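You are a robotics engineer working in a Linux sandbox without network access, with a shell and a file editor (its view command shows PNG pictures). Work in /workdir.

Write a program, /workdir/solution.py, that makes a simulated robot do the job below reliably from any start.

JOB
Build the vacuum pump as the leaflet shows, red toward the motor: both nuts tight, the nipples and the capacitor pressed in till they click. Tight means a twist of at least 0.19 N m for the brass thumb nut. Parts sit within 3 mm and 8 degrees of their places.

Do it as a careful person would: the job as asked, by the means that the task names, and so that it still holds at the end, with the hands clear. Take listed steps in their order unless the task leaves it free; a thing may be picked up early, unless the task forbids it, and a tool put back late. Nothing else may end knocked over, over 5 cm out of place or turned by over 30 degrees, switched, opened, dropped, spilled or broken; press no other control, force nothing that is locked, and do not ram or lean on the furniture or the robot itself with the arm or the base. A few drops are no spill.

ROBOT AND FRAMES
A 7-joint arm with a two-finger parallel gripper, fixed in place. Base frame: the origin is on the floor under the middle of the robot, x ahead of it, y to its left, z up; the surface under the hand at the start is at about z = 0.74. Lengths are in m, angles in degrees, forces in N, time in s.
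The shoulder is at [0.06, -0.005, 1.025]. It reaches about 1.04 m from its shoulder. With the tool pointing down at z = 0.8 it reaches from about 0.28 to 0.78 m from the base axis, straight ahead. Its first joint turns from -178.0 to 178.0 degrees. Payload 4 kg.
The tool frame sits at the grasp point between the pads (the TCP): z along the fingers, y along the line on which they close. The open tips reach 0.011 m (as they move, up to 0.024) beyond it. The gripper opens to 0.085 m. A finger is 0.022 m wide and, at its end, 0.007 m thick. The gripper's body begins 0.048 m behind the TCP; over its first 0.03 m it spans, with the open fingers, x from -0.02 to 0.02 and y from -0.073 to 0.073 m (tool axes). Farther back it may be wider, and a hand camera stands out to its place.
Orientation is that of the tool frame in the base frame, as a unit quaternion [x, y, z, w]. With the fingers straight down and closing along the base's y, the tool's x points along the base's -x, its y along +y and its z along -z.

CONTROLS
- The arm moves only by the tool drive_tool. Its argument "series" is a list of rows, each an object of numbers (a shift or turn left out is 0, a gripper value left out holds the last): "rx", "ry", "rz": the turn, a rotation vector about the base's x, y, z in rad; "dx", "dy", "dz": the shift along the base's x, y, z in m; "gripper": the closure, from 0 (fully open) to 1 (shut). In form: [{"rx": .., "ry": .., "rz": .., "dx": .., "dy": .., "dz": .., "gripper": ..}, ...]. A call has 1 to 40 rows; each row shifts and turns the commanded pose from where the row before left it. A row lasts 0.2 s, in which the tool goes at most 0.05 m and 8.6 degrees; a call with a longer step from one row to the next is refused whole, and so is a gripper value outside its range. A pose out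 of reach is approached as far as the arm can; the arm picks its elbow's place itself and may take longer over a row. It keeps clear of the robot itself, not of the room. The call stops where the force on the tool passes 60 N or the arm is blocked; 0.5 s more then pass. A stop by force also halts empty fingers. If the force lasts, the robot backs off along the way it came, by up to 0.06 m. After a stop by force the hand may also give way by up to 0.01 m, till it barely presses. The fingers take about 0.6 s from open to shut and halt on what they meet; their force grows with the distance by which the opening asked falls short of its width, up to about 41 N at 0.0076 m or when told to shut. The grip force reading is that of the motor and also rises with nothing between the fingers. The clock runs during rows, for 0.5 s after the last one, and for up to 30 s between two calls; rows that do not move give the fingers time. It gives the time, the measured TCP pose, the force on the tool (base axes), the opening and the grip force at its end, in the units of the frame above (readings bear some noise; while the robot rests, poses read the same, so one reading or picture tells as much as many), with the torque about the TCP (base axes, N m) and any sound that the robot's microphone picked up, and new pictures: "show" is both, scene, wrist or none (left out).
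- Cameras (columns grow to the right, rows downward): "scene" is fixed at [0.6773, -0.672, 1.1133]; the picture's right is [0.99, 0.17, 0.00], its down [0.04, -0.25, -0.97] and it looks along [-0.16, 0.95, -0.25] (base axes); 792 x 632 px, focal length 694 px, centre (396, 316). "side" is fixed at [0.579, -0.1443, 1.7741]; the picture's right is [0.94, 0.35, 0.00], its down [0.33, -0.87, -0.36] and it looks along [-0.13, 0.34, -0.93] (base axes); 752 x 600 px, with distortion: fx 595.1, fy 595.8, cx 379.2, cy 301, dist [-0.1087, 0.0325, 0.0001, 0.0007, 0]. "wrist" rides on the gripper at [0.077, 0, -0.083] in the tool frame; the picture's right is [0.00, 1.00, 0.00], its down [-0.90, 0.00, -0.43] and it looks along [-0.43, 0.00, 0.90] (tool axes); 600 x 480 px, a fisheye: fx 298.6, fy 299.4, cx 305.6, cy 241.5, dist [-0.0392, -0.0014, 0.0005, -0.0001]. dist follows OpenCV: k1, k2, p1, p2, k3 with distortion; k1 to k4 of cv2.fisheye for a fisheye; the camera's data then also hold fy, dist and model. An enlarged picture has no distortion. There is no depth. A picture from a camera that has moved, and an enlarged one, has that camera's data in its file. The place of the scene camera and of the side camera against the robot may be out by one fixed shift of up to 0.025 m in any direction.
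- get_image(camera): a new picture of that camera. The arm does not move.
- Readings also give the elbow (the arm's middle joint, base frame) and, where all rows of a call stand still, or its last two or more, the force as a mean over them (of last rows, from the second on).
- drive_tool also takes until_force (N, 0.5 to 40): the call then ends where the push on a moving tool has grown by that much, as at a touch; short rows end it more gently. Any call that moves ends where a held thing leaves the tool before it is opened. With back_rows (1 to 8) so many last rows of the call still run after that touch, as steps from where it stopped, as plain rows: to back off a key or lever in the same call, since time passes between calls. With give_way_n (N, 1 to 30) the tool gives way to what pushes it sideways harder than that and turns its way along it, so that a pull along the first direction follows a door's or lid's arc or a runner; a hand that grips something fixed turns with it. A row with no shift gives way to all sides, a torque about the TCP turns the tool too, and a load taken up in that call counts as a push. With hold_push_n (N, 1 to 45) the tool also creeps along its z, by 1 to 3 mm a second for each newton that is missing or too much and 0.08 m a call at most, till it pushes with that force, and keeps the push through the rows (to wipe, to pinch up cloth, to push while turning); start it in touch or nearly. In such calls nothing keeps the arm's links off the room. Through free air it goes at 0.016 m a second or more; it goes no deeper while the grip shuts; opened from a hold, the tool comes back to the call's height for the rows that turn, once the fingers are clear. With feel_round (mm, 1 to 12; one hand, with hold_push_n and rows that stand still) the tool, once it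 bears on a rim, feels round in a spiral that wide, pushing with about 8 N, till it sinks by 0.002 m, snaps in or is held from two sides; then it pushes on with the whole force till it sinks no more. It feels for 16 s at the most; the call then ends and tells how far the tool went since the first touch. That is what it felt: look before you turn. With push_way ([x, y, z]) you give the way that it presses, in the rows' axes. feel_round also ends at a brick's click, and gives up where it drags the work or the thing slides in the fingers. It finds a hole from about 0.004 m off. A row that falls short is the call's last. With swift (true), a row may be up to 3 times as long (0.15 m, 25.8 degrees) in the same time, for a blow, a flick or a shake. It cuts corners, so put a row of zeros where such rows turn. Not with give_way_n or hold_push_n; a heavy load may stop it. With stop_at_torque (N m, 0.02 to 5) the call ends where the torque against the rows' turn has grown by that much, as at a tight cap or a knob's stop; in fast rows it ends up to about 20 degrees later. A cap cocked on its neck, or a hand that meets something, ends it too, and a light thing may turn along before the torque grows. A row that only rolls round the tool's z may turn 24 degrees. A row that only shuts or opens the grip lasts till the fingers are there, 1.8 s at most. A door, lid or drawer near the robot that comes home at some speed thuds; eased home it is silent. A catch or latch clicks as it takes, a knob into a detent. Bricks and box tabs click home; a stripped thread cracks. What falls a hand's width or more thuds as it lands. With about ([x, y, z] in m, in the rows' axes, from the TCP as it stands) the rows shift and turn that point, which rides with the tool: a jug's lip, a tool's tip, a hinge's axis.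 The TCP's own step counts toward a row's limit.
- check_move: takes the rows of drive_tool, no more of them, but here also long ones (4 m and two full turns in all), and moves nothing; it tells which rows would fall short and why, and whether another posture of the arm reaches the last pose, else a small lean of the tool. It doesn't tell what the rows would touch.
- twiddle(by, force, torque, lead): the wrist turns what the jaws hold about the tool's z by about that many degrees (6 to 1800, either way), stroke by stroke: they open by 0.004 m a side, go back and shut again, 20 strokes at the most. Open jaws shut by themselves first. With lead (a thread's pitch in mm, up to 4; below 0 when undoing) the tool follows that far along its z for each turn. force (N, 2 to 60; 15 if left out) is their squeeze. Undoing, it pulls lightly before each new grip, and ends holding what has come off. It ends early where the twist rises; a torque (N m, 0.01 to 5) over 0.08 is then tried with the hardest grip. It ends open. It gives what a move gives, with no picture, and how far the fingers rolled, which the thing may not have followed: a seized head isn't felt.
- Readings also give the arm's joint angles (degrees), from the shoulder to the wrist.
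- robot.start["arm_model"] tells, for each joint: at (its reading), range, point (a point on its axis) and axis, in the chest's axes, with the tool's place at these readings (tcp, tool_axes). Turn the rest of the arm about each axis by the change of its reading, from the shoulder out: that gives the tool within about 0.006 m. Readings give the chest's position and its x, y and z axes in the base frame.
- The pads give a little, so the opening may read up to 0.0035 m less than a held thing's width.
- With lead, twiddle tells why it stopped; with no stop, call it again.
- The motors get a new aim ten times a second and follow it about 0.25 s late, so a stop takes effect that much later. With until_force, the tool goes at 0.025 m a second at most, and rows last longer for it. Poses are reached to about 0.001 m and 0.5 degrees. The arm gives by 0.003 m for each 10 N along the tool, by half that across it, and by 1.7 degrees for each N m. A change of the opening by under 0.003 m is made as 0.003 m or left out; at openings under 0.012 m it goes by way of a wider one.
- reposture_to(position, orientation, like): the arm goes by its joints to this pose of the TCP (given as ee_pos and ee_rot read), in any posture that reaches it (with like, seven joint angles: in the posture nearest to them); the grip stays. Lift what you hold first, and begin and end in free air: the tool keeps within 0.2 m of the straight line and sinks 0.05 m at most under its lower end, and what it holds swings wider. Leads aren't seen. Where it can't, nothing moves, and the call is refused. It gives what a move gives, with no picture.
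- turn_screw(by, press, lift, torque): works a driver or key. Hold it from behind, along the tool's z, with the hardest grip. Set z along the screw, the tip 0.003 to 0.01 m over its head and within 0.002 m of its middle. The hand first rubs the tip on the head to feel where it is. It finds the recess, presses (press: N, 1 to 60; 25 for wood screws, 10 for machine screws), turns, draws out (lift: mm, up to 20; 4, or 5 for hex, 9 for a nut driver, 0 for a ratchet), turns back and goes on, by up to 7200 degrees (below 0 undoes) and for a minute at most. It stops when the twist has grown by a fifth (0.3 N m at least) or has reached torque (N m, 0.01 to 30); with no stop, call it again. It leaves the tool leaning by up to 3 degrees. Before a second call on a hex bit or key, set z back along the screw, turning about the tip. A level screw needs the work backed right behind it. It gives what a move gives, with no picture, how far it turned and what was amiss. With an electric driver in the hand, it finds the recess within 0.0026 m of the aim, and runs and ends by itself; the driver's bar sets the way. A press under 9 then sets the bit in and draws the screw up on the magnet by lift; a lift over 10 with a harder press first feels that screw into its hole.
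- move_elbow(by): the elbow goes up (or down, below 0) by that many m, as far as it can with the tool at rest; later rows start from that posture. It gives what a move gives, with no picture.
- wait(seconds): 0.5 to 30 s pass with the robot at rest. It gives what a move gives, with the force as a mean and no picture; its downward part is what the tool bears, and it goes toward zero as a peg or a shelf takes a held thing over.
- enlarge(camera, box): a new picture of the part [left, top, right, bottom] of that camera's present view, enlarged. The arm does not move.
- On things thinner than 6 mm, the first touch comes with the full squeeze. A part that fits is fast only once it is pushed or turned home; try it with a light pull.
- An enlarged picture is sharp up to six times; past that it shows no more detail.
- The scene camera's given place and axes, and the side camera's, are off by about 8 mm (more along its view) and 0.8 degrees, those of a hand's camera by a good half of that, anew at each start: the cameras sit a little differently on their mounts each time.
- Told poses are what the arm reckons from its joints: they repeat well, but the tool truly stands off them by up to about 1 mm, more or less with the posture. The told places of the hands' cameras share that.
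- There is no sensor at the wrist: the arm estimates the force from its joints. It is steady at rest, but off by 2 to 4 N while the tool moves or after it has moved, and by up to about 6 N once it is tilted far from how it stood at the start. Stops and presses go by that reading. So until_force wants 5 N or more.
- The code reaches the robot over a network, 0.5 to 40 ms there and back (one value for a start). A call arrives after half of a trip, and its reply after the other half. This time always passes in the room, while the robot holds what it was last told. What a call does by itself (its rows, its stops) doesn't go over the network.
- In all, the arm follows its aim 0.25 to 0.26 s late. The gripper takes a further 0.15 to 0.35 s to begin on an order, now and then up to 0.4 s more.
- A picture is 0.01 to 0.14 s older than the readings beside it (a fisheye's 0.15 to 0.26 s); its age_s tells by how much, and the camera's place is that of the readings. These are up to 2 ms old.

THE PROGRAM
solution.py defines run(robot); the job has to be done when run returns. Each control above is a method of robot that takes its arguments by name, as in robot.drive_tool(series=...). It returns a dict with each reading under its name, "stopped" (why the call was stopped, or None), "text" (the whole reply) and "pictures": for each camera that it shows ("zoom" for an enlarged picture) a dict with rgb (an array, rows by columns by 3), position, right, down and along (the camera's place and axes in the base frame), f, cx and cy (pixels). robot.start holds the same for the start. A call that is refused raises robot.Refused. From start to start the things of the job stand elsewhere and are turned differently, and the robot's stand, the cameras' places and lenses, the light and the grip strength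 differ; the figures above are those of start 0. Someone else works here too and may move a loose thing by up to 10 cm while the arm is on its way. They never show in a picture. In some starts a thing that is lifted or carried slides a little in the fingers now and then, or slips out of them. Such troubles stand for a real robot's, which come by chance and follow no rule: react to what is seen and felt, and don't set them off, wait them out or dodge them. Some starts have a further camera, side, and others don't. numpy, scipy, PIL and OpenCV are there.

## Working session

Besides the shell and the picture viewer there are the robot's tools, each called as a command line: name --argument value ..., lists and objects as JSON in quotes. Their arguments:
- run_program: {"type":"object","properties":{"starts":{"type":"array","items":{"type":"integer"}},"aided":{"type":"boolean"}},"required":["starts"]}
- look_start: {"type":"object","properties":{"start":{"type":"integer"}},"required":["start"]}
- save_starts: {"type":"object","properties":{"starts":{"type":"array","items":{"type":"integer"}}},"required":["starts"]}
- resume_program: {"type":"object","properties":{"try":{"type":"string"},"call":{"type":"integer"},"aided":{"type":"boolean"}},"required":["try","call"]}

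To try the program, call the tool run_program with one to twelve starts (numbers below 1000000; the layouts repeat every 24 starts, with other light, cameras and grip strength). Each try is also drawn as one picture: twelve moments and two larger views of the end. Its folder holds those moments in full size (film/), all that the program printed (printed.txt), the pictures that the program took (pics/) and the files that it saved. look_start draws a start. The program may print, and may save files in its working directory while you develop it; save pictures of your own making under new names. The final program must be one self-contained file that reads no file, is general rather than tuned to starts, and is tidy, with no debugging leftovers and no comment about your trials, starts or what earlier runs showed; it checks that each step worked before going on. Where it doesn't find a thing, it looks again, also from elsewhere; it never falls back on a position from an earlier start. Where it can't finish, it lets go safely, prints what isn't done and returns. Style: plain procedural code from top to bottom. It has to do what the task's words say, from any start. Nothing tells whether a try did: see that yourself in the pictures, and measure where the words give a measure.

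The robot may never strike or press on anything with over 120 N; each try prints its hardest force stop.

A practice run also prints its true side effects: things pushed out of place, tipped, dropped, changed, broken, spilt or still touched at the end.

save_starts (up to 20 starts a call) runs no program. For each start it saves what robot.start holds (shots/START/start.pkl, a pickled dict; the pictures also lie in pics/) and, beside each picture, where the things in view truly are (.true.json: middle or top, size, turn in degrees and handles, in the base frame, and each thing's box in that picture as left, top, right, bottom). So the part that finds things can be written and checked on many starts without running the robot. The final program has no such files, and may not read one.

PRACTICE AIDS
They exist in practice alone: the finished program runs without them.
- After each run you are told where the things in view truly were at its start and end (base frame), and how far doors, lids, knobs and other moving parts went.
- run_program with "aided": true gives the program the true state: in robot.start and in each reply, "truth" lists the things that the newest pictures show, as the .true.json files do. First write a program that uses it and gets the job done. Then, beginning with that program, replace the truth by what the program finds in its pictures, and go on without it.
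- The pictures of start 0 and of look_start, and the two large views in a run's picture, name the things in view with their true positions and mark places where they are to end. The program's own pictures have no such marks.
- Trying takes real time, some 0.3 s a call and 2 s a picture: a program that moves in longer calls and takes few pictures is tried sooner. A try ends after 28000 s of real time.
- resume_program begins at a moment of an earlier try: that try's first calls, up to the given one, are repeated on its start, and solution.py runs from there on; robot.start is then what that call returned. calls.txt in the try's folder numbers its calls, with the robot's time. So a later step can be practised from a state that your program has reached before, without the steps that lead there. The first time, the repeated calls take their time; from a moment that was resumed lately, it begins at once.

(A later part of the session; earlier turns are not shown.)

```bash
cd /workdir && cat src/c_fit.py src/d_arm.py
```

```text
# ---------------------------------------------------------------- what a model looks like

def core_distance(shape, points):
    local = np.abs(points[..., :2] - shape["at"]) - shape["core"]
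    return np.hypot(np.maximum(local[..., 0], 0), np.maximum(local[..., 1], 0))


def inside(shapes, points, margin=0.0):
    """Which points lie in the material, by more than the margin."""
    result = np.zeros(points.shape[:-1], bool)
    for shape in shapes:
        local = points if shape["frame"] is None else apply(inverse(shape["frame"]), points)
        radii, heights = shape["profile"][:, 0], shape["profile"][:, 1]
        gap = -margin if shape["cut"] else margin
        near = (local[..., 2] > heights[0] + gap) & (local[..., 2] < heights[-1] - gap)
        near &= result if shape["cut"] else ~result
        some = local[near]
        hit = core_distance(shape, some) < np.interp(some[:, 2], heights, radii) - gap
        result[near] = hit != shape["cut"]
    return result


def ring(shape, radius, height, step):
    """Points and tangents round a shape at one height."""
    a, b = shape["core"]
    count = max(3, int(np.pi / 2 * radius / step))
    points, normals = [], []
    for quarter, (sx, sy) in enumerate([(1, 1), (-1, 1), (-1, -1), (1, -1)]):
        angles = (quarter + (np.arange(count) + 0.5) / count) * np.pi / 2
        out = np.c_[np.cos(angles), np.sin(angles)]
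        side = np.round([-np.sin(quarter * np.pi / 2), np.cos(quarter * np.pi / 2)])
        length = 2 * (b if quarter % 2 else a)
        along = (np.arange(int(length / step)) + 0.5) * length / max(int(length / step), 1)
        corner = np.array([sx * a, sy * b])
        points += [corner + radius * out, corner + radius * side + np.outer(along, [-side[1], side[0]])]
        normals += [out, np.tile(side, (len(along), 1))]
    points, normals = np.vstack(points) + shape["at"], np.vstack(normals)
    flat = np.zeros(len(points))
    return np.c_[points, flat + height], np.c_[-normals[:, 1], normals[:, 0], flat]


def flanks(shape, eye, step):
    """The lines along which a shape's wall turns away from the eye."""
    lines = []
    for index, ((r0, z0, _), (r1, z1, _)) in enumerate(zip(shape["profile"], shape["profile"][1:])):
        if shape["cut"] or z1 - z0 < 3:
            continue
        share = (np.arange(int((z1 - z0) / step) + 1) + 0.5) / (int((z1 - z0) / step) + 1)
        for signs in [(1, 1), (-1, 1), (-1, -1), (1, -1)] if shape["core"].any() else [(0, 0)]:
            centre = shape["at"] + shape["core"] * signs
            away = eye[:2] - centre
            cosine = (r0 + (r1 - r0) * (eye[2] - z0) / (z1 - z0)) / max(np.linalg.norm(away), 1e-6)
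            for side in (-1, 1) if abs(cosine) < 1 else ():
                phi = np.arctan2(away[1], away[0]) + side * np.arccos(cosine)
                out = np.array([np.cos(phi), np.sin(phi)])
                if (out * signs >= 0).all():
                    low, high = np.r_[centre + r0 * out, z0], np.r_[centre + r1 * out, z1]
                    lines.append((low + np.outer(share, high - low),
                                  np.tile(unit(high - low), (len(share), 1)), 50 + index))
    return lines


def outline(model, eye):
    """The model's edges that an eye in the model's frame sees: points, tangents, edge numbers."""
    points, tangents, numbers = [], [], []
    for count, shape in enumerate(model["shapes"]):
        frame = np.eye(4) if shape["frame"] is None else shape["frame"]
        if "rings" not in shape:
            shape["rings"] = [ring(shape, r, z, min(model["step"], 0.3 * (r + shape["core"][1]))) + (index,)
                              for index, (r, z, drawn) in enumerate(shape["profile"]) if drawn]
        for line, along, index in shape["rings"] + flanks(shape, apply(inverse(frame), eye), model["step"]):
            points.append(apply(frame, line))
            tangents.append(along @ frame[:3, :3].T)
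            numbers.append(np.full(len(line), 100 * count + index))
    points, tangents, numbers = np.vstack(points), np.vstack(tangents), np.concatenate(numbers)
    steps = np.geomspace(0.3, 2 * model["radius"], 22)
    rays = points[:, None] + unit(eye - points)[:, None] * steps[:, None]
    seen = ~inside(model["shapes"], rays, 0.04).any(axis=1)
    return points[seen], tangents[seen], numbers[seen]


def project(view, points):
    local = apply(inverse(view["camera"]), points)
    return local[..., :2] / np.maximum(local[..., 2:], 1.0) * view["f"] + view["centre"]


def sample(image, pixels):
    """The image's values at rows of pixel places."""
    pixels = np.asarray(pixels, np.float32)
    return cv2.remap(image, pixels[..., 0], pixels[..., 1], cv2.INTER_LINEAR, borderMode=cv2.BORDER_REPLICATE)


def in_sight(view, points, others=()):
    """Which points lie in the picture, hidden neither by the hand nor by other (model, pose) pairs."""
    pixels = project(view, points)
    seen = ((pixels > 4) & (pixels < np.array(view["rgb"].shape[1::-1]) - 5)).all(axis=1)
    to_tool = inverse(view["tool"])
    eye, local = apply(to_tool, view["camera"][:3, 3]), apply(to_tool, points)
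    for frame, half in finger_boxes(view["gap"]):
        start = apply(frame, eye)
        way = apply(frame, local) - start + 1e-9
        first, second = (-half - 0.5 - start) / way, (half + 0.5 - start) / way
        enter, leave = np.minimum(first, second).max(axis=1), np.maximum(first, second).min(axis=1)
        seen &= ~((enter < leave) & (enter < 1) & (leave > 0))
    for model, pose in others:
        local = apply(inverse(pose), points)
        way = unit(apply(inverse(pose), view["camera"][:3, 3]) - local)
        rays = local[:, None] + way[:, None] * np.r_[0.3:10:0.8, 10:140:3][:, None]
        seen &= ~inside(model["shapes"], rays, -0.2).any(axis=1)
    return seen


def edges_in_view(view, model, pose, others=()):
    points, tangents, numbers = outline(model, apply(inverse(pose), view["camera"][:3, 3]))
    seen = in_sight(view, apply(pose, points), others)
    return points[seen], tangents[seen], numbers[seen]


def edge_pixels(view, pose, points, tangents):
    """Where model edges lie in the picture, and their normals there."""
    pixels = project(view, apply(pose, points))
    along = unit(project(view, apply(pose, points + 0.05 * tangents)) - pixels)
    return pixels, np.c_[along[:, 1], -along[:, 0]]


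def mm_per_pixel(view, point):
    return apply(inverse(view["camera"]), point)[2] / view["f"]


# ---------------------------------------------------------------- fitting models to pictures

def find_steps(view, pixels, normals, reach):
    """The three clearest colour steps along each normal: their offsets in pixels and their worth (0..1)."""
    offsets = np.arange(-int(reach) - 2, int(reach) + 3)
    line = pixels[:, None] + normals[:, None] * offsets[:, None]
    along = np.c_[-normals[:, 1], normals[:, 0]][:, None]
    left, middle, right = (sample(view["tone"], line + side * along) for side in (-2, 0, 2))
    profile = (left + middle + right) / 3
    across = np.linalg.norm(profile[:, 2:] - profile[:, :-2], axis=2) / 2
    lengthwise = np.linalg.norm(right - left, axis=2)[:, 2:-2] / 4
    before, peak, after = across[:, :-2], across[:, 1:-1], across[:, 2:]
    is_peak = (peak > before) & (peak >= after) & (lengthwise < 0.4 * peak + view["grain"])
    worth = is_peak * peak ** 3 / (peak ** 3 + (2.5 * view["grain"] + 0.3) ** 3)
    worth *= (peak / (peak.max(axis=1, keepdims=True) + 1e-6)) ** 0.3
    place = offsets[2:-2] + np.clip((after - before) / (2 * (2 * peak - before - after) + 1e-6), -0.5, 0.5)
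    best = np.argsort(-worth, axis=1)[:, :3]
    return np.take_along_axis(place, best, 1), np.take_along_axis(worth, best, 1)


def nearest_steps(places, worth, moved, spread):
    """For each edge point: how far off its most fitting step is, and how much that step counts."""
    off = places - moved[:, None]
    weight = worth / (1 + (off / spread) ** 2) ** 2
    pick = (np.arange(len(off)), weight.argmax(axis=1))
    return off[pick], weight[pick]


def pixel_rates(view, world, normals, frame):
    """How edge points move along their normals, in pixels, with a small twist in the given frame."""
    local = apply(inverse(view["camera"]), world)
    rate = np.c_[normals, -(normals * local[:, :2]).sum(axis=1) / local[:, 2]] * view["f"] / local[:, 2:]
    rate = rate @ view["camera"][:3, :3].T @ frame[:3, :3]
    return np.c_[rate, np.cross(apply(inverse(frame), world), rate)]


def solve_steps(rates, places, worth, reach, stiffness, drift):
    """The small change that lays the edges on the steps, held by a spring toward the first guess."""
    change = np.zeros(rates.shape[1])
    for share in (1.0, 0.7, 0.5, 0.4, 0.3, 0.25):
        spread = np.maximum(share * reach, 1.2)
        moved = rates @ change
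        off, weight = nearest_steps(places, worth, moved, spread[:, None])
        weighted = rates.T * weight / spread ** 2
        change = np.linalg.solve(weighted @ rates + np.diag(stiffness), weighted @ (off + moved) - stiffness * drift)
    return change


def fit(views, model, pose, slack, reaches=(2.0, 1.0, 0.5), others=(), axes=np.eye(3)):
    """Refines a pose. slack: how far it may be off along (mm) and about (degrees) the given axes."""
    stiffness = 1 / np.r_[slack[:3], np.radians(slack[3:])] ** 2
    drift = np.zeros(6)
    for reach in reaches:
        frame = pose_of(apply(pose, model["middle"]), axes)
        found = []
        for view in views:
            points, tangents, _ = edges_in_view(view, model, pose, others)
            if len(points) > 5:
                pixels, normals = edge_pixels(view, pose, points, tangents)
                span = np.clip(reach / mm_per_pixel(view, frame[:3, 3]), 3, 60)
                found.append((pixel_rates(view, apply(pose, points), normals, frame),
                              *find_steps(view, pixels, normals, span), np.full(len(points), span)))
        if found:
            change = solve_steps(*map(np.concatenate, zip(*found)), stiffness, drift)
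            drift += change
            pose = frame @ twist(change) @ inverse(frame) @ pose
    return pose


def edge_support(views, model, pose, others=()):
    """The share of the model's visible edges that the pictures show."""
    hits = [np.zeros(5)]
    for view in views:
        points, tangents, _ = edges_in_view(view, model, pose, others)
        if len(points) > 5:
            near = max(1.3, model["play"] / mm_per_pixel(view, pose[:3, 3]))
            places, worth = find_steps(view, *edge_pixels(view, pose, points, tangents), min(near, 20) + 3)
            hits.append((worth * (np.abs(places) < near)).max(axis=1))
    return np.concatenate(hits).mean()


def make_view(picture, tool, gap, mount):
    """A picture with its camera. mount is the correction of the camera's told place, in the tool frame."""
    told = pose_of(1000 * np.array(picture["position"]), np.c_[picture["right"], picture["down"], picture["along"]])
    rgb = np.asarray(picture["rgb"]).astype(np.float32)
    tone = 100 * np.log(cv2.GaussianBlur(rgb, (0, 0), 0.9) + 60)
    grain = np.median(np.linalg.norm(tone[::3, 2:] - tone[::3, :-2], axis=2)) / 2
    return {"rgb": rgb, "tone": tone, "grain": grain, "f": picture["f"], "told": told, "tool": tool, "gap": gap,
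            "centre": np.array([picture["cx"], picture["cy"]]) - 0.5, "camera": tool @ mount @ inverse(tool) @ told}


def remount(views, mount):
    for view in views:
        view["camera"] = view["tool"] @ mount @ inverse(view["tool"]) @ view["told"]


def edge_maps(view, shrink):
    """For each of eight directions, a reduced picture of how near a clear edge of that direction is."""
    if shrink not in view.setdefault("maps", {}):
        tone = cv2.resize(view["tone"], None, fx=1 / shrink, fy=1 / shrink, interpolation=cv2.INTER_AREA)
        gx, gy = cv2.Scharr(tone, -1, 1, 0) / 32, cv2.Scharr(tone, -1, 0, 1) / 32
        xx, yy, xy = (gx * gx).sum(axis=2), (gy * gy).sum(axis=2), (gx * gy).sum(axis=2)
        size, way = np.sqrt(xx + yy), np.arctan2(2 * xy, xx - yy) / 2
        grid = np.dstack(np.meshgrid(np.arange(size.shape[1]), np.arange(size.shape[0])))
        step = np.dstack([np.cos(way), np.sin(way)])
        crest = (size >= sample(size, grid + step)) & (size >= sample(size, grid - step))
        sharp = np.maximum(size - np.minimum(sample(size, grid + 3 * step), sample(size, grid - 3 * step)), 0)
        worth = crest * sharp ** 2 / (sharp ** 2 + (1.5 * view["grain"] + 1.0) ** 2)
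        maps = []
        for k in range(8):
            near = (worth * np.cos(way - k * np.pi / 8) ** 6).astype(np.float32)
            wide = cv2.dilate(near, cv2.getStructuringElement(cv2.MORPH_CROSS, (3, 3)))
            wider = cv2.dilate(wide, np.ones((3, 3), np.uint8))
            maps.append(0.25 * near + 0.45 * wide + 0.3 * wider)
        view["maps"][shrink] = maps
    return view["maps"][shrink]


def on_level(view, pixels, height):
    """Where the rays through these pixels meet a level plane."""
    flat = (np.asarray(pixels, float) - view["centre"]) / view["f"]
    rays = np.concatenate([flat, np.ones_like(flat[..., :1])], axis=-1) @ view["camera"][:3, :3].T
    return view["camera"][:3, 3] + rays * (height - view["camera"][2, 3]) / np.minimum(rays[..., 2:], -1e-3)


def match(maps, pixels, normals, size):
    """How well an outline lies on the edge maps when it is shifted right and down by each number of cells."""
    score = np.zeros(size, np.float32)
    directions = np.round(np.arctan2(normals[:, 1], normals[:, 0]) * 8 / np.pi).astype(int) % 8
    for (u, v), k in zip(np.round(pixels).astype(int).tolist(), directions):
        part = maps[k][max(v, 0):max(v + size[0], 0), max(u, 0):max(u + size[1], 0)]
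        score[max(-v, 0):max(-v, 0) + part.shape[0], max(-u, 0):max(-u, 0) + part.shape[1]] += part
    return score / len(pixels)


def peaks(score, count, apart):
    """The highest places of a score picture, as (score, column and row)."""
    found = []
    for _ in range(count):
        v, u = np.unravel_index(score.argmax(), score.shape)
        found.append((float(score[v, u]), np.array([u, v])))
        cv2.circle(score, (int(u), int(v)), int(apart), 0, -1)
    return found


def slide(view, model, pose, within, cell, count=1, others=()):
    """Slides the model's outline over the picture; gives the best (score, pose) on the same level."""
    middle = apply(pose, model["middle"])
    scale = mm_per_pixel(view, middle)
    points, tangents, _ = edges_in_view(view, model, pose, others)
    if scale <= 0 or len(points) < 12:
        return []
    shrink = int(np.clip(round(cell / scale), 1, 6))
    every = max(1, len(points) // 120)
    pixels, normals = edge_pixels(view, pose, points[::every], tangents[::every])
    reach = min(int(within / scale), len(view["rgb"])) // shrink + 1
    score = match(edge_maps(view, shrink), (pixels + 0.5) / shrink - 0.5 - reach, normals, (2 * reach + 1,) * 2)
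    return [(value, pose_of(on_level(view, project(view, middle) + (place - reach) * shrink, middle[2]) - middle) @ pose)
            for value, place in peaks(score, count, 8 / scale / shrink)]


def colour_map(view, colour):
    """Where the picture has the named colour."""
    if "colours" not in view:
        red, green, blue = np.log(cv2.GaussianBlur(view["rgb"], (0, 0), 1.2) + 5).transpose(2, 0, 1)
        maps = {"red": (red - green > 0.25) & (green - blue < 0.75 * (red - green)), "blue": blue - red > 0.22,
                "green": (green - red > 0.17) & (green - blue > 0.15), "yellow": (green - blue > 0.45) & (red > green - 0.1)}
        maps["grey"] = ~np.any(list(maps.values()), axis=0)
        dark = green < np.percentile(green[::8, ::8], 70) - 0.4
        view["colours"] = dict(maps, black=maps["grey"] & dark, white=maps["grey"] & ~dark)
    return view["colours"][colour]


def colour_share(view, points, colour):
    """The share of the patch spanned by the points that has the named colour."""
    patch = np.zeros(view["rgb"].shape[:2], np.uint8)
    points = points[in_sight(view, points)]
    if len(points) < 6:
        return 0.0
    cv2.fillConvexPoly(patch, cv2.convexHull(np.round(project(view, points)).astype(np.int32)), 1)
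    return colour_map(view, colour)[patch > 0].mean()


# ---------------------------------------------------------------- the arm

def forward(job, joints):
    """The tool's pose at these joint angles, and how it changes with each of them."""
    model, chain = job["arm"], job["chest"]
    points, axes = [], []
    for point, axis, change in zip(model["point"], model["axis"], np.radians(joints - model["at"])):
        points.append(apply(chain, point))
        axes.append(chain[:3, :3] @ axis)
        spin = cv2.Rodrigues(axis * change)[0]
        chain = chain @ pose_of(point - spin @ point, spin)
    tool = chain @ model["tool"]
    return tool, np.r_[np.cross(axes, tool[:3, 3] - points).T, 300 * np.array(axes).T]


def posture(job, tool):
    """Joint angles, with the elbow up, that reach this pose with room to spare; or None."""
    way = tool[:3, 3] - WRIST * tool[:3, 2] - job["shoulder"]
    span = np.linalg.norm(way)
    if not 255 < span < 729:
        return None
    bend = np.degrees(np.arccos((span ** 2 - UPPER_ARM ** 2 - FOREARM ** 2) / (2 * UPPER_ARM * FOREARM)))
    lift = angle(way, UP) - np.degrees(np.arcsin(FOREARM * np.sin(np.radians(bend)) / span))
    hand = inverse(turn("z", heading(way)) @ turn("y", lift + bend)) @ tool
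    if hand[2, 2] > 0.98:
        return None
    first, second, third = Rotation.from_matrix(hand[:3, :3]).as_euler("ZYZ", degrees=True)
    joints = np.array([heading(way), lift, 0, bend, -first, second, wrap(180 - third)])
    free = [0, 1, 3, 4, 5, 6]
    for _ in range(6):
        now, rates = forward(job, joints)
        error = np.r_[tool[:3, 3] - now[:3, 3], 300 * rotation_between(now, tool)]
        if np.linalg.norm(error) < 0.5:
            low, high = job["arm"]["range"].T
            return joints if ((joints > low + 5) & (joints < high - 5)).all() else None
        joints[free] += np.degrees(np.linalg.lstsq(rates[:, free], error, rcond=None)[0])
    return None


def call(job, control, **arguments):
    """Calls one of the robot's controls and keeps its readings."""
    reply = getattr(job["robot"], control)(**arguments)
    keep_readings(job, reply)
    return reply


def keep_readings(job, reply):
    job["tool"] = pose_of(1000 * np.array(reply["ee_pos"]), Rotation.from_quat(reply["ee_rot"]).as_matrix())
    job["gap"] = 1000 * reply["finger_gap"]
    job["force"] = np.array(reply["ft_force"])
    job["joints"] = np.array(reply["joint angles"])


def rows_between(start, end, step):
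    way, spin = end[:3, 3] - start[:3, 3], rotation_between(start, end)
    count = int(np.ceil(max(np.linalg.norm(way) / step, np.linalg.norm(spin) / 0.14) - 1e-6))
    return [dict(zip(("dx", "dy", "dz", "rx", "ry", "rz"), (np.r_[way / 1000, spin] / count).tolist())) for _ in range(count)]


def move(job, *path, step=40.0, **options):
    """Drives the tool in straight lines through the poses; step is the longest shift of a row."""
    rows = [row for start, end in zip((job["aim"],) + path, path) for row in rows_between(start, end, step)] or [{}]
    for first in range(0, len(rows), 40):
        reply = call(job, "drive_tool", series=rows[first:first + 40], **options)
        if reply["stopped"]:
            break
    job["aim"], job["still"] = job["tool"] if reply["stopped"] else path[-1], False
    return reply


def open_to(job, gap):
    return call(job, "drive_tool", series=[{"gripper": float(np.clip(1 - gap / 85, 0, 1))}])


def check_held(job):
    if job["held"] is not None and job["gap"] < job["held"]["gap"] - 3:
        raise Setback("it slipped out of the fingers")


def look(job, point, half):
    """An enlarged picture of the hand camera that shows half mm all round a point."""
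    if not job["still"]:
        call(job, "wait", seconds=0.5)
        job["still"] = True
    lens = job["lens"]
    local = apply(inverse(job["tool"] @ job["mount"] @ job["camera"]), point)
    corners = local + half * np.array([[1, 0, 0], [-1, 0, 0], [0, 1, 0], [0, -1, 0]])
    pixels = fisheye_pixels(lens, corners)
    size = np.array(lens["rgb"].shape[1::-1])
    side = np.clip(np.ptp(pixels, axis=0).max() / 2, 50, size[1] / 2)
    middle = np.clip((pixels.min(axis=0) + pixels.max(axis=0)) / 2, side, size - side)
    reply = job["robot"].enlarge(camera="wrist", box=[int(v) for v in np.r_[middle - side, middle + side]])
    return make_view(reply["pictures"]["zoom"], job["tool"], job["gap"], job["mount"])


def fisheye_pixels(lens, local):
    theta = np.arctan2(np.linalg.norm(local[:, :2], axis=1), local[:, 2])
    bent = theta * (1 + sum(k * theta ** (2 * n + 2) for n, k in enumerate(lens["dist"][:4])))
    return unit(local[:, :2]) * bent[:, None] * [lens["f"], lens["fy"]] + [lens["cx"], lens["cy"]]


def start_job(robot):
    """All that the program knows, in one dict."""
    start, lens = robot.start, robot.start["pictures"]["wrist"]
    told = start["arm_model"]
    arm = {"point": 1000 * np.array(told["point"]), "axis": unit(told["axis"]), "at": np.array(told["at"]),
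           "range": np.array(told["range"]), "tool": pose_of(1000 * np.array(told["tcp"]), np.array(told["tool_axes"]).T)}
    chest = pose_of(1000 * np.array(start["chest position"]), np.array(start["chest axes"]).T)
    job = {"robot": robot, "arm": arm, "chest": chest, "shoulder": apply(chest, arm["point"][1]), "lens": lens,
           "mount": np.eye(4), "still": True, "fixed": [], "loose": [], "built": [], "held": None, "mistakes": []}
    keep_readings(job, start)
    job["aim"] = job["tool"]
    job["camera"] = inverse(job["tool"]) @ make_view(lens, job["tool"], job["gap"], job["mount"])["told"]
    return job
```

```bash
cd /workdir && cat src/e_travel.py src/f_find.py src/g_search.py
```

```text
# ---------------------------------------------------------------- keeping clear of things

def distance_to(model, pose, points):
    """The least distance of the points from the model, holes not counted; at most 50."""
    points = apply(inverse(pose), points)
    points = points[np.linalg.norm(points - model["middle"], axis=1) < model["radius"] + 60]
    least = 50.0
    for shape in model["shapes"]:
        if len(points) and not shape["cut"]:
            local = points if shape["frame"] is None else apply(inverse(shape["frame"]), points)
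            radii, heights = shape["profile"][:, :1], shape["profile"][:, 1:2]
            out = core_distance(shape, local) - np.maximum(radii[1:], radii[:-1])
            over = np.maximum(heights[:-1] - local[:, 2], local[:, 2] - heights[1:])
            gaps = np.where((out > 0) & (over > 0), np.hypot(out, over), np.maximum(out, over))
            least = min(least, gaps.min())
    return least


def obstacles(job, without=None):
    """Every known thing as a (model, pose) pair."""
    parts = [part for part in job["loose"] + job["built"] if part is not without]
    return job["fixed"] + [(part["model"], part["pose"]) for part in parts]


def clearance(things, tool, points):
    world = apply(tool, points)
    low, high = world.min(axis=0), world.max(axis=0)
    return min([distance_to(model, pose, world) for model, pose in things
                if np.linalg.norm(pose[:3, 3] - np.clip(pose[:3, 3], low, high)) < 2 * model["radius"] + 25] + [50.0])


def raised(pose, height):
    return shift(z=height) @ pose


def carried_points(job):
    """The hand's points, with those of the part that it holds."""
    part = job["held"]
    points = hand_points(job["gap"])
    return points if part is None else np.vstack([points, apply(part["in_hand"], model_points(part["model"]))])


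def reposture(job, tool):
    call(job, "reposture_to", position=(tool[:3, 3] / 1000).tolist(), like=posture(job, tool).tolist(),
         orientation=Rotation.from_matrix(tool[:3, :3]).as_quat().tolist())
    job["aim"], job["still"] = tool, False


def route(job, first, last, goal):
    """Poses that swing the arm from one posture to another, lifted over whatever is in the way."""
    start, things, points = job["aim"], obstacles(job), carried_points(job)
    count = int(max(np.abs(last - first).max() / 7, np.linalg.norm(goal[:3, 3] - start[:3, 3]) / 28)) + 2
    path = [start] + [forward(job, joints)[0] for joints in np.linspace(first, last, count)[1:-1]] + [goal]
    heights = np.linspace(start[2, 3], goal[2, 3], count)
    for index, tool in enumerate(path):
        while clearance(things, raised(tool, heights[index] - tool[2, 3]), points) < 14:
            heights[index] += 12
    heights = np.minimum(np.maximum.accumulate(heights), np.maximum.accumulate(heights[::-1])[::-1])
    heights = np.max([heights, np.r_[heights[1:], 0] - 12, np.r_[0, heights[:-1]] - 12], axis=0)
    return [raised(tool, height - tool[2, 3]) for tool, height in zip(path, heights)] + [goal]


def travel(job, goal):
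    """Takes the hand to a pose in free air."""
    first, last = posture(job, job["aim"]), posture(job, goal)
    if last is None:
        raise Setback("a place is out of reach")
    move(job, *route(job, job["joints"] if first is None else first, last, goal), step=45)
    check_held(job)
    if abs(job["joints"][2]) > 30:
        call(job, "move_elbow", by=0.2)
    if not arrived(job, goal):
        move(job, raised(job["aim"], 60), until_force=15)
        reposture(job, ready_pose(job))
        move(job, *route(job, job["joints"], last, goal), step=45)
        if not arrived(job, goal):
            raise Setback("the arm did not get there")


def arrived(job, goal):
    return np.linalg.norm(goal[:3, 3] - job["tool"][:3, 3]) < 3 and np.linalg.norm(rotation_between(job["tool"], goal)) < 0.04


def ready_pose(job):
    """A pose high over the bench, in the direction in which the arm stands."""
    outward = heading(job["tool"][:3, 3] - job["shoulder"])
    return shift(*job["shoulder"][:2], TABLE + 370) @ turn("z", outward) @ shift(470) @ hand_down(0, 25)


# ---------------------------------------------------------------- finding the pump

def pump_in_view(view):
    """The pump's pose in a wide picture from above, with its score."""
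    flat, body = make_model([BASE_PLATE], 10, 110, 4), MODELS["body"]
    under = on_level(view, np.array(view["rgb"].shape[1::-1]) * (0.5, 0.3), TABLE + 10)
    guesses = [found for yaw in range(0, 180, 5) for found in
               slide(view, flat, pose_of(under) @ turn("z", yaw), 900, 3, count=3)]
    about_middle = shift(*BASE_PLATE["at"]) @ turn("z", 180) @ shift(*-BASE_PLATE["at"])
    guesses = [found for _, pose in best_of(guesses, 40) for way in (pose, pose @ about_middle)
               for found in slide(view, body, way, 15, 2)]
    poses = [fit([view], body, pose, (10, 10, 5, 0.1, 0.1, 5), (6, 4, 3)) for _, pose in best_of(guesses, 4)]
    return best_of([(edge_support([view], body, pose), pose) for pose in poses] + [(0.0, None)], 1)[0]


def best_of(scored, count):
    return sorted(scored, key=lambda entry: -entry[0])[:count]


def view_from(job, point, yaw, pitch, place):
    """Brings the hand camera to where a point has this place in its frame, as near to that yaw and pitch as it can."""
    things, points = obstacles(job), carried_points(job)
    changes = product((0, -25, 25, -50, 50), (0, 10, -10, 20, -20, 30, -30), (1, 1.2, 1.4))
    for spin, tip, farther in sorted(changes, key=lambda change: np.abs(change) @ (1, 2, 150)):
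        hand = hand_down(yaw + spin, pitch + tip)
        tool = pose_of(point - apply(hand @ job["mount"] @ job["camera"], np.multiply(place, farther))) @ hand
        if posture(job, tool) is not None and clearance(things, tool, points) > 25:
            travel(job, tool)
            return True
    return False


def set_pump(job, pump):
    job["pump"] = pose_of(pump[:3, 3]) @ turn("z", heading(pump[:3, 0]))
    job["fixed"][:2] = [(MODELS["body"], job["pump"]), (BENCH, job["pump"])]


def find_pump(job):
    """Looks down from high up, and farther to both sides, until the pump shows."""
    about_shoulder = pose_of(job["shoulder"])
    ready = inverse(about_shoulder) @ ready_pose(job)
    for swing in (0, 25, -25, 50, -50, 85, -85):
        reposture(job, about_shoulder @ turn("z", swing) @ ready)
        score, pump = pump_in_view(look(job, apply(job["tool"] @ job["camera"], (0, 0, 480)), 600))
        if score > 0.45:
            return set_pump(job, pump)
    raise Setback("the pump's body is nowhere to be seen")


def find_leaflet(job):
    """Finds the leaflet behind the board, so that the hand keeps clear of it. Gives the picture that showed it."""
    middle = apply(job["pump"], (-35, 200, 100))
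    for place in [(0, -100, 480), (120, -60, 520), (-120, -60, 440)]:
        if view_from(job, middle, heading(job["pump"][:3, 1]), 40, place):
            view = look(job, middle, 420)
            guesses = [found for x in range(-200, 140, 40) for yaw in range(-6, 7, 2) for found in
                       slide(view, LEAFLET, job["pump"] @ shift(x, 175, -5) @ turn("z", yaw), 30, 6)]
            pose = fit([view], LEAFLET, best_of(guesses, 1)[0][1], (10, 10, 5, 0.3, 0.3, 2), (12, 8, 5, 3))
            if edge_support([view], LEAFLET, pose) > 0.45:
                job["fixed"].append((LEAFLET, pose))
                return view
    raise Setback("the leaflet is nowhere to be seen")


CALIBRATION_VIEWS = [(150, -5, (40, 0, 260)), (90, -5, (-40, 0, 280)), (90, 20, (130, -60, 290)),
                     (20, 15, (0, -50, 215)), (0, 25, (170, -120, 330)), (-20, 25, (-170, -20, 300)),
                     (-90, 20, (-130, -60, 290)), (-90, -5, (40, 0, 280)), (-150, 0, (-30, 0, 225))]


def calibrate(job):
    """Looks at the pump from several sides, to learn its pose and how the camera truly sits on the hand."""
    body = MODELS["body"]
    middle = apply(job["pump"], (-25, 8, 45))
    views = [look(job, middle, 100) for yaw, pitch, place in CALIBRATION_VIEWS
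             if view_from(job, middle, heading(middle - job["shoulder"]) + yaw, pitch, place)]
    corners = np.array([(x, y, z) for x in (-100, 50) for y in (-40, 70) for z in (10, 80)])

    def mismatch(x, seen):
        remount(views, twist(x[:6]) @ job["mount"])
        wanted = apply(job["pump"] @ twist(np.r_[x[6:9], 0, 0, x[9]]), corners)
        return np.r_[np.ravel([project(view, wanted) - pixels for view, pixels in seen]), x[:3] / 3, x[3:6] * 100]

    for _ in range(2):
        poses = [(view, fit([view], body, pose, (10, 10, 10, 0.5, 0.5, 3), (4, 3, 2, 1, 0.7)))
                 for view in views for _, pose in slide(view, body, job["pump"], 25, 1.2)]
        seen = [(view, project(view, apply(pose, corners))) for view, pose in poses if edge_support([view], body, pose) > 0.6]
        if len(seen) < 5:
            raise Setback("the pump's body does not show clearly")
        x = least_squares(mismatch, np.zeros(10), loss="soft_l1", f_scale=3, x_scale="jac", args=(seen,)).x
        job["mount"] = twist(x[:6]) @ job["mount"]
        set_pump(job, job["pump"] @ twist(np.r_[x[6:9], 0, 0, x[9]]))
        remount(views, job["mount"])


def find_bench(job):
    """Finds the things that stay where they are."""
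    find_pump(job)
    view = find_leaflet(job)
    in_camera = inverse(view["camera"]) @ job["fixed"][2][1]
    calibrate(job)
    remount([view], job["mount"])
    pose = view["camera"] @ in_camera
    pose = shift(*pose[:2, 3], job["pump"][2, 3] - 5) @ turn("z", heading(pose[:3, 0]))
    job["fixed"][2] = LEAFLET, fit([view], LEAFLET, pose, (5, 5, 0.2, 0.1, 0.1, 1), (5, 3, 3))


# ---------------------------------------------------------------- finding the loose parts

def middle_of(part):
    return apply(part["pose"], part["model"]["middle"])


def ground(job, point):
    """The height of the pump's base plate, the board or the table under a point."""
    local = apply(inverse(job["pump"]), point)
    return job["pump"][2, 3] + max([-10] + [shape["profile"][-1, 1] for shape in (BASE_PLATE, BOARD)
                                           if core_distance(shape, local) < 1.5])


def resting(model, place, yaw, tilt):
    """The pose of a part that rests at this tilt with its middle over a place."""
    pose = turn("z", yaw) @ turn("y", tilt) @ shift(*-model["middle"])
    return pose_of(place) @ raised(pose, -apply(pose, model_points(model))[:, 2].min())


def turned(model, pose, spin):
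    """The pose after a turn about the part's middle, in the part's axes."""
    return pose @ shift(*model["middle"]) @ spin @ shift(*-model["middle"])


def plan_view(job, view):
    """The picture as seen straight down from the same place, at 0.6 mm to the pixel on the board."""
    eye, height, size = view["camera"][:3, 3], job["pump"][2, 3] + 8, len(view["rgb"])
    camera = pose_of(eye) @ turn("z", heading(view["camera"][:3, 0])) @ turn("x", 180)
    corners = apply(inverse(camera), on_level(view, size * np.array([(0, 0), (1, 0), (0, 1), (1, 1)]), height))[:, :2]
    middle = apply(inverse(camera), on_level(view, (size / 2, size / 2), height))[:2]
    corners = np.clip(corners, middle - 200, middle + 200) / 0.6
    plan = {"camera": camera, "f": (eye[2] - height) / 0.6, "centre": -corners.min(axis=0), "grain": view["grain"]}
    plan["places"] = on_level(plan, np.dstack(np.meshgrid(*map(np.arange, 6 * np.ceil(np.ptp(corners, axis=0) / 6)))), height)
    pixels = project(view, plan["places"])
    plan["rgb"], plan["tone"] = sample(view["rgb"], pixels), sample(view["tone"], pixels)
    behind = apply(inverse(job["fixed"][2][1]), plan["places"])
    plan["open"] = (((pixels > 0) & (pixels < size)).all(axis=2) & ~((behind[..., 1] > 0) & (np.abs(behind[..., 0]) < 210))
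                    & (core_distance(TABLE_TOP, apply(inverse(job["pump"]), plan["places"])) < 5))
    return plan


def likely_places(plan, model, colour, tilt):
    """Where the part's outline from above lies best on the plan, as (score, place, yaw)."""
    shrink = 2 if model["round"] else 3
    maps, side = edge_maps(plan, shrink), int(model["radius"] / 0.6)
    gate = (plan["open"] & (cv2.blur(colour_map(plan, colour).astype(np.float32), (side, side)) > 0.15))[::shrink, ::shrink]
    if not gate.any():
        return []
    left, top, width, height = cv2.boundingRect(gate.astype(np.uint8))
    pose = resting(model, (0, 0, 0), 0, tilt)
    points, tangents, _ = outline(model, apply(inverse(pose), (0, 0, 400)))
    every = max(1, len(points) // 80)
    points, normals = apply(pose, points[::every]), np.cross(tangents[::every] @ pose[:3, :3].T, UP)
    yaws = range(0, 180, 5) if not model["round"] else range(0, 360, 10) if tilt % 180 else [0]
    spins = [(inverse(plan["camera"]) @ turn("z", yaw))[:2, :3].T for yaw in yaws]
    scores = np.array([match(maps, points @ spin / 0.6 / shrink + (left, top), normals @ spin, (height, width)) for spin in spins])
    best = peaks(scores.max(axis=0) * gate[top:top + height, left:left + width], 4, model["radius"] / 0.6 / shrink)
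    return [(score, plan["places"][(v + top) * shrink, (u + left) * shrink], yaws[scores[:, v, u].argmax()])
            for score, (u, v) in best if score > 0.2]


def views_of(views, model, pose):
    """The pictures that show a fair share of a part."""
    points = apply(pose, model_points(model)[::5])
    return [view for view in views if in_sight(view, points).mean() > 0.45]


def triangulate(views, model, pose, within):
    """Lays the outline on each picture, and moves the part to where the lines of sight meet. Gives (score, pose)."""
    middle = apply(pose, model["middle"])
    pull, total, scores = 0.002 * np.eye(3), np.zeros(3), []
    for view in views:
        for score, found in slide(view, model, pose, within, max(0.5, model["radius"] / 40)):
            point = apply(found, model["middle"])
            ray = unit(point - view["camera"][:3, 3])
            across = score * (np.eye(3) - np.outer(ray, ray))
            pull, total = pull + across, total + across @ (point - middle)
            scores.append(score)
    return np.mean(scores or [0]), pose_of(np.linalg.solve(pull, total)) @ pose


def pin_down(job, views, name, pose, within):
    """Fits a part that lies near a pose. Gives the part with a score from 0 to 1."""
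    model, colour, tilts = MODELS[PARTS[name][0]], *PARTS[name][1:]
    views = views_of(views, model, pose)
    if not model["round"]:
        spins = [turn("x", roll) @ turn("y", pitch) for roll, pitch in [(0, 0), (-13, 0), (13, 0), (0, -9), (0, 9)]]
    elif abs(pose[2, 2]) > 0.8:
        spins = [np.eye(4)] + [turn("z", way) @ turn("x", 22) for way in range(0, 360, 90)]
    else:
        spins = [twist(np.r_[0, 0, 0, pose[2, :3] * np.radians(yaw)]) for yaw in (0, -8, 8, 180, 172, 188)]
    reaches = (2, 1.2, 0.8, 0.5) if model["round"] else (4, 3, 2, 1.2, 0.7)
    guesses = best_of([triangulate(views, model, turned(model, pose, spin), within) for spin in spins], 2)
    poses = [fit(views, model, guess, (3, 3, 3, 8, 8, 8), reaches) for _, guess in guesses]
    support, pose = best_of([(edge_support(views, model, pose), pose) for pose in poses], 1)[0]
    tilt = min(tilts, key=lambda rest: abs(rest - angle(pose[:3, 2], UP)))
    middle = apply(pose, model["middle"])
    flat = resting(model, (*middle[:2], ground(job, middle)), heading(pose[:3, 2 if tilt % 180 else 0]), tilt)
    flat = fit(views, model, flat, (3, 3, 0.05, 0.01, 0.01, 8), reaches)
    support, pose = best_of([(support, pose), (edge_support(views, model, flat) + 0.06, flat)], 1)[0]
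    if name == "head" and views and port_colours(views, pose) < 0:
        pose = pose @ turn("z", 180)
    share = max([0] + [colour_share(view, apply(pose, model_points(model)), colour) for view in views])
    return {"name": name, "model": model, "pose": pose, "score": support * min(1, share / 0.4), "views": views}


def port_colours(views, pose):
    """Near 1 if the head's red port is on its -x side, near -1 if it is on the other."""
    ports = [apply(pose, ring(solid([(9, 21)], (x, 0)), 9, 21, 3)[0]) for x in (-PORT, PORT)]
    return np.mean([sign * (colour_share(view, port, "red") - colour_share(view, port, "blue"))
                    for view in views for sign, port in zip((1, -1), ports)])


def taken(job, point):
    """Whether a known part or the pump itself stands at this point."""
    column = point + np.outer([-6, 0, 6], UP)
    return (distance_to(MODELS["body"], job["pump"], column + 22 * UP) < 2
            or any(distance_to(part["model"], part["pose"], column) < 2 for part in job["loose"]))


def missing(job):
    """The names of the parts whose places are not known, the largest first."""
    names = [name for name, _ in STEPS]
    for part in job["loose"] + job["built"]:
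        names.remove(part["name"])
    return sorted(names, key=lambda name: -MODELS[PARTS[name][0]]["radius"])


def trust(job, name, point):
    """Less than 1 where a closer look has shown that the part is not."""
    return 0.6 ** sum(name == other and np.linalg.norm(point[:2] - place[:2]) < 12 for other, place in job["mistakes"])


def search(job, views):
    """Looks for the missing parts in the pictures, first as they usually rest, and notes those that it finds."""
    plans = [plan_view(job, view) for view in views]
    for rests in (slice(0, 1), slice(1, None)):
        for name in missing(job):
            model, colour, tilts = MODELS[PARTS[name][0]], *PARTS[name][1:]
            guesses = [(score * trust(job, name, place), place, yaw, tilt) for tilt in tilts[rests] for plan in plans
                       for score, place, yaw in likely_places(plan, model, colour, tilt)]
            tried, found = [], []
            for _, place, yaw, tilt in best_of(guesses, 60):
                if len(tried) == 4 or any(score > 0.85 for score, _ in found):
                    break
                if not (model["round"] and taken(job, place)) and all(np.linalg.norm(place - other) > 12 for other in tried):
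                    tried.append(place)
                    part = pin_down(job, views, name, resting(model, (*place[:2], ground(job, place)), yaw, tilt), 12)
                    if not (model["round"] and taken(job, middle_of(part))):
                        found.append((part["score"] * trust(job, name, middle_of(part)), part))
            job["loose"] += [part for score, part in best_of(found, 1) if score > 0.48]


def survey(job):
    """Looks over the whole table."""
    views, back = [], heading(job["pump"][:3, 1])
    stations = np.linspace(-430, 360, 6)
    for x in stations if apply(inverse(job["pump"]), job["tool"][:3, 3])[0] < -35 else stations[::-1]:
        point = apply(job["pump"], (x, -120, 0))
        if view_from(job, point, back + 0.3 * wrap(heading(point - job["shoulder"]) - back), 25, (0, 0, 400)):
            views += [look(job, apply(job["pump"], (x, y, 0)), 165) for y in (-110, 105)]
    job["loose"] = []
    search(job, views)


def look_twice(job, point, half, distance):
    """Pictures of a point from its left and from its right."""
    yaw = heading(point - job["shoulder"])
    return [look(job, point, half) for side in (-1, 1) if view_from(job, point, yaw, 25, np.array([side / 3, -0.2, 1]) * distance)]


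def look_closely(job, part):
    """The part as two close pictures show it, in whichever way it rests."""
    name, model, middle = part["name"], part["model"], middle_of(part)
    views = look_twice(job, middle, model["radius"] + 20, 210)
    found = [pin_down(job, views, name, part["pose"], 10)]
    if found[0]["score"] < SURE[name]:
        plans = [plan_view(job, view) for view in views]
        for tilt in PARTS[name][2]:
            for _, place, yaw in best_of([guess for plan in plans for guess in likely_places(plan, model, PARTS[name][1], tilt)], 1):
                found.append(pin_down(job, views, name, resting(model, (*place[:2], ground(job, place)), yaw, tilt), 10))
    log("   close", name, [(round(f["score"], 2), round(angle(f["pose"][:3, 2], UP))) for f in found])  # dev
    return max(found, key=lambda entry: entry["score"])


SURE = {name: 0.7 for name in PARTS}


def forget(job, part):
    job["loose"] = [other for other in job["loose"] if other is not part]


def look_round(job, point):
    """Looks for the missing parts round a point."""
    search(job, look_twice(job, np.r_[point[:2], job["pump"][2, 3]], 150, 340))


def locate(job, name):
    """Finds a loose part of this name and measures how it lies now."""
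    for _ in range(6):
        if not any(part["name"] == name for part in job["loose"]):
            survey(job)
        known = [part for part in job["loose"] if part["name"] == name]
        if not known:
            break
        part = min(known, key=lambda entry: np.linalg.norm(middle_of(entry) - job["tool"][:3, 3]))
        seen = look_closely(job, part)
        forget(job, part)
        if seen["score"] > 0.45:
            job["loose"].append(seen)
            return seen
        job["mistakes"].append((name, middle_of(part)))
        look_round(job, middle_of(part))
    raise Setback("it is nowhere to be seen")
```

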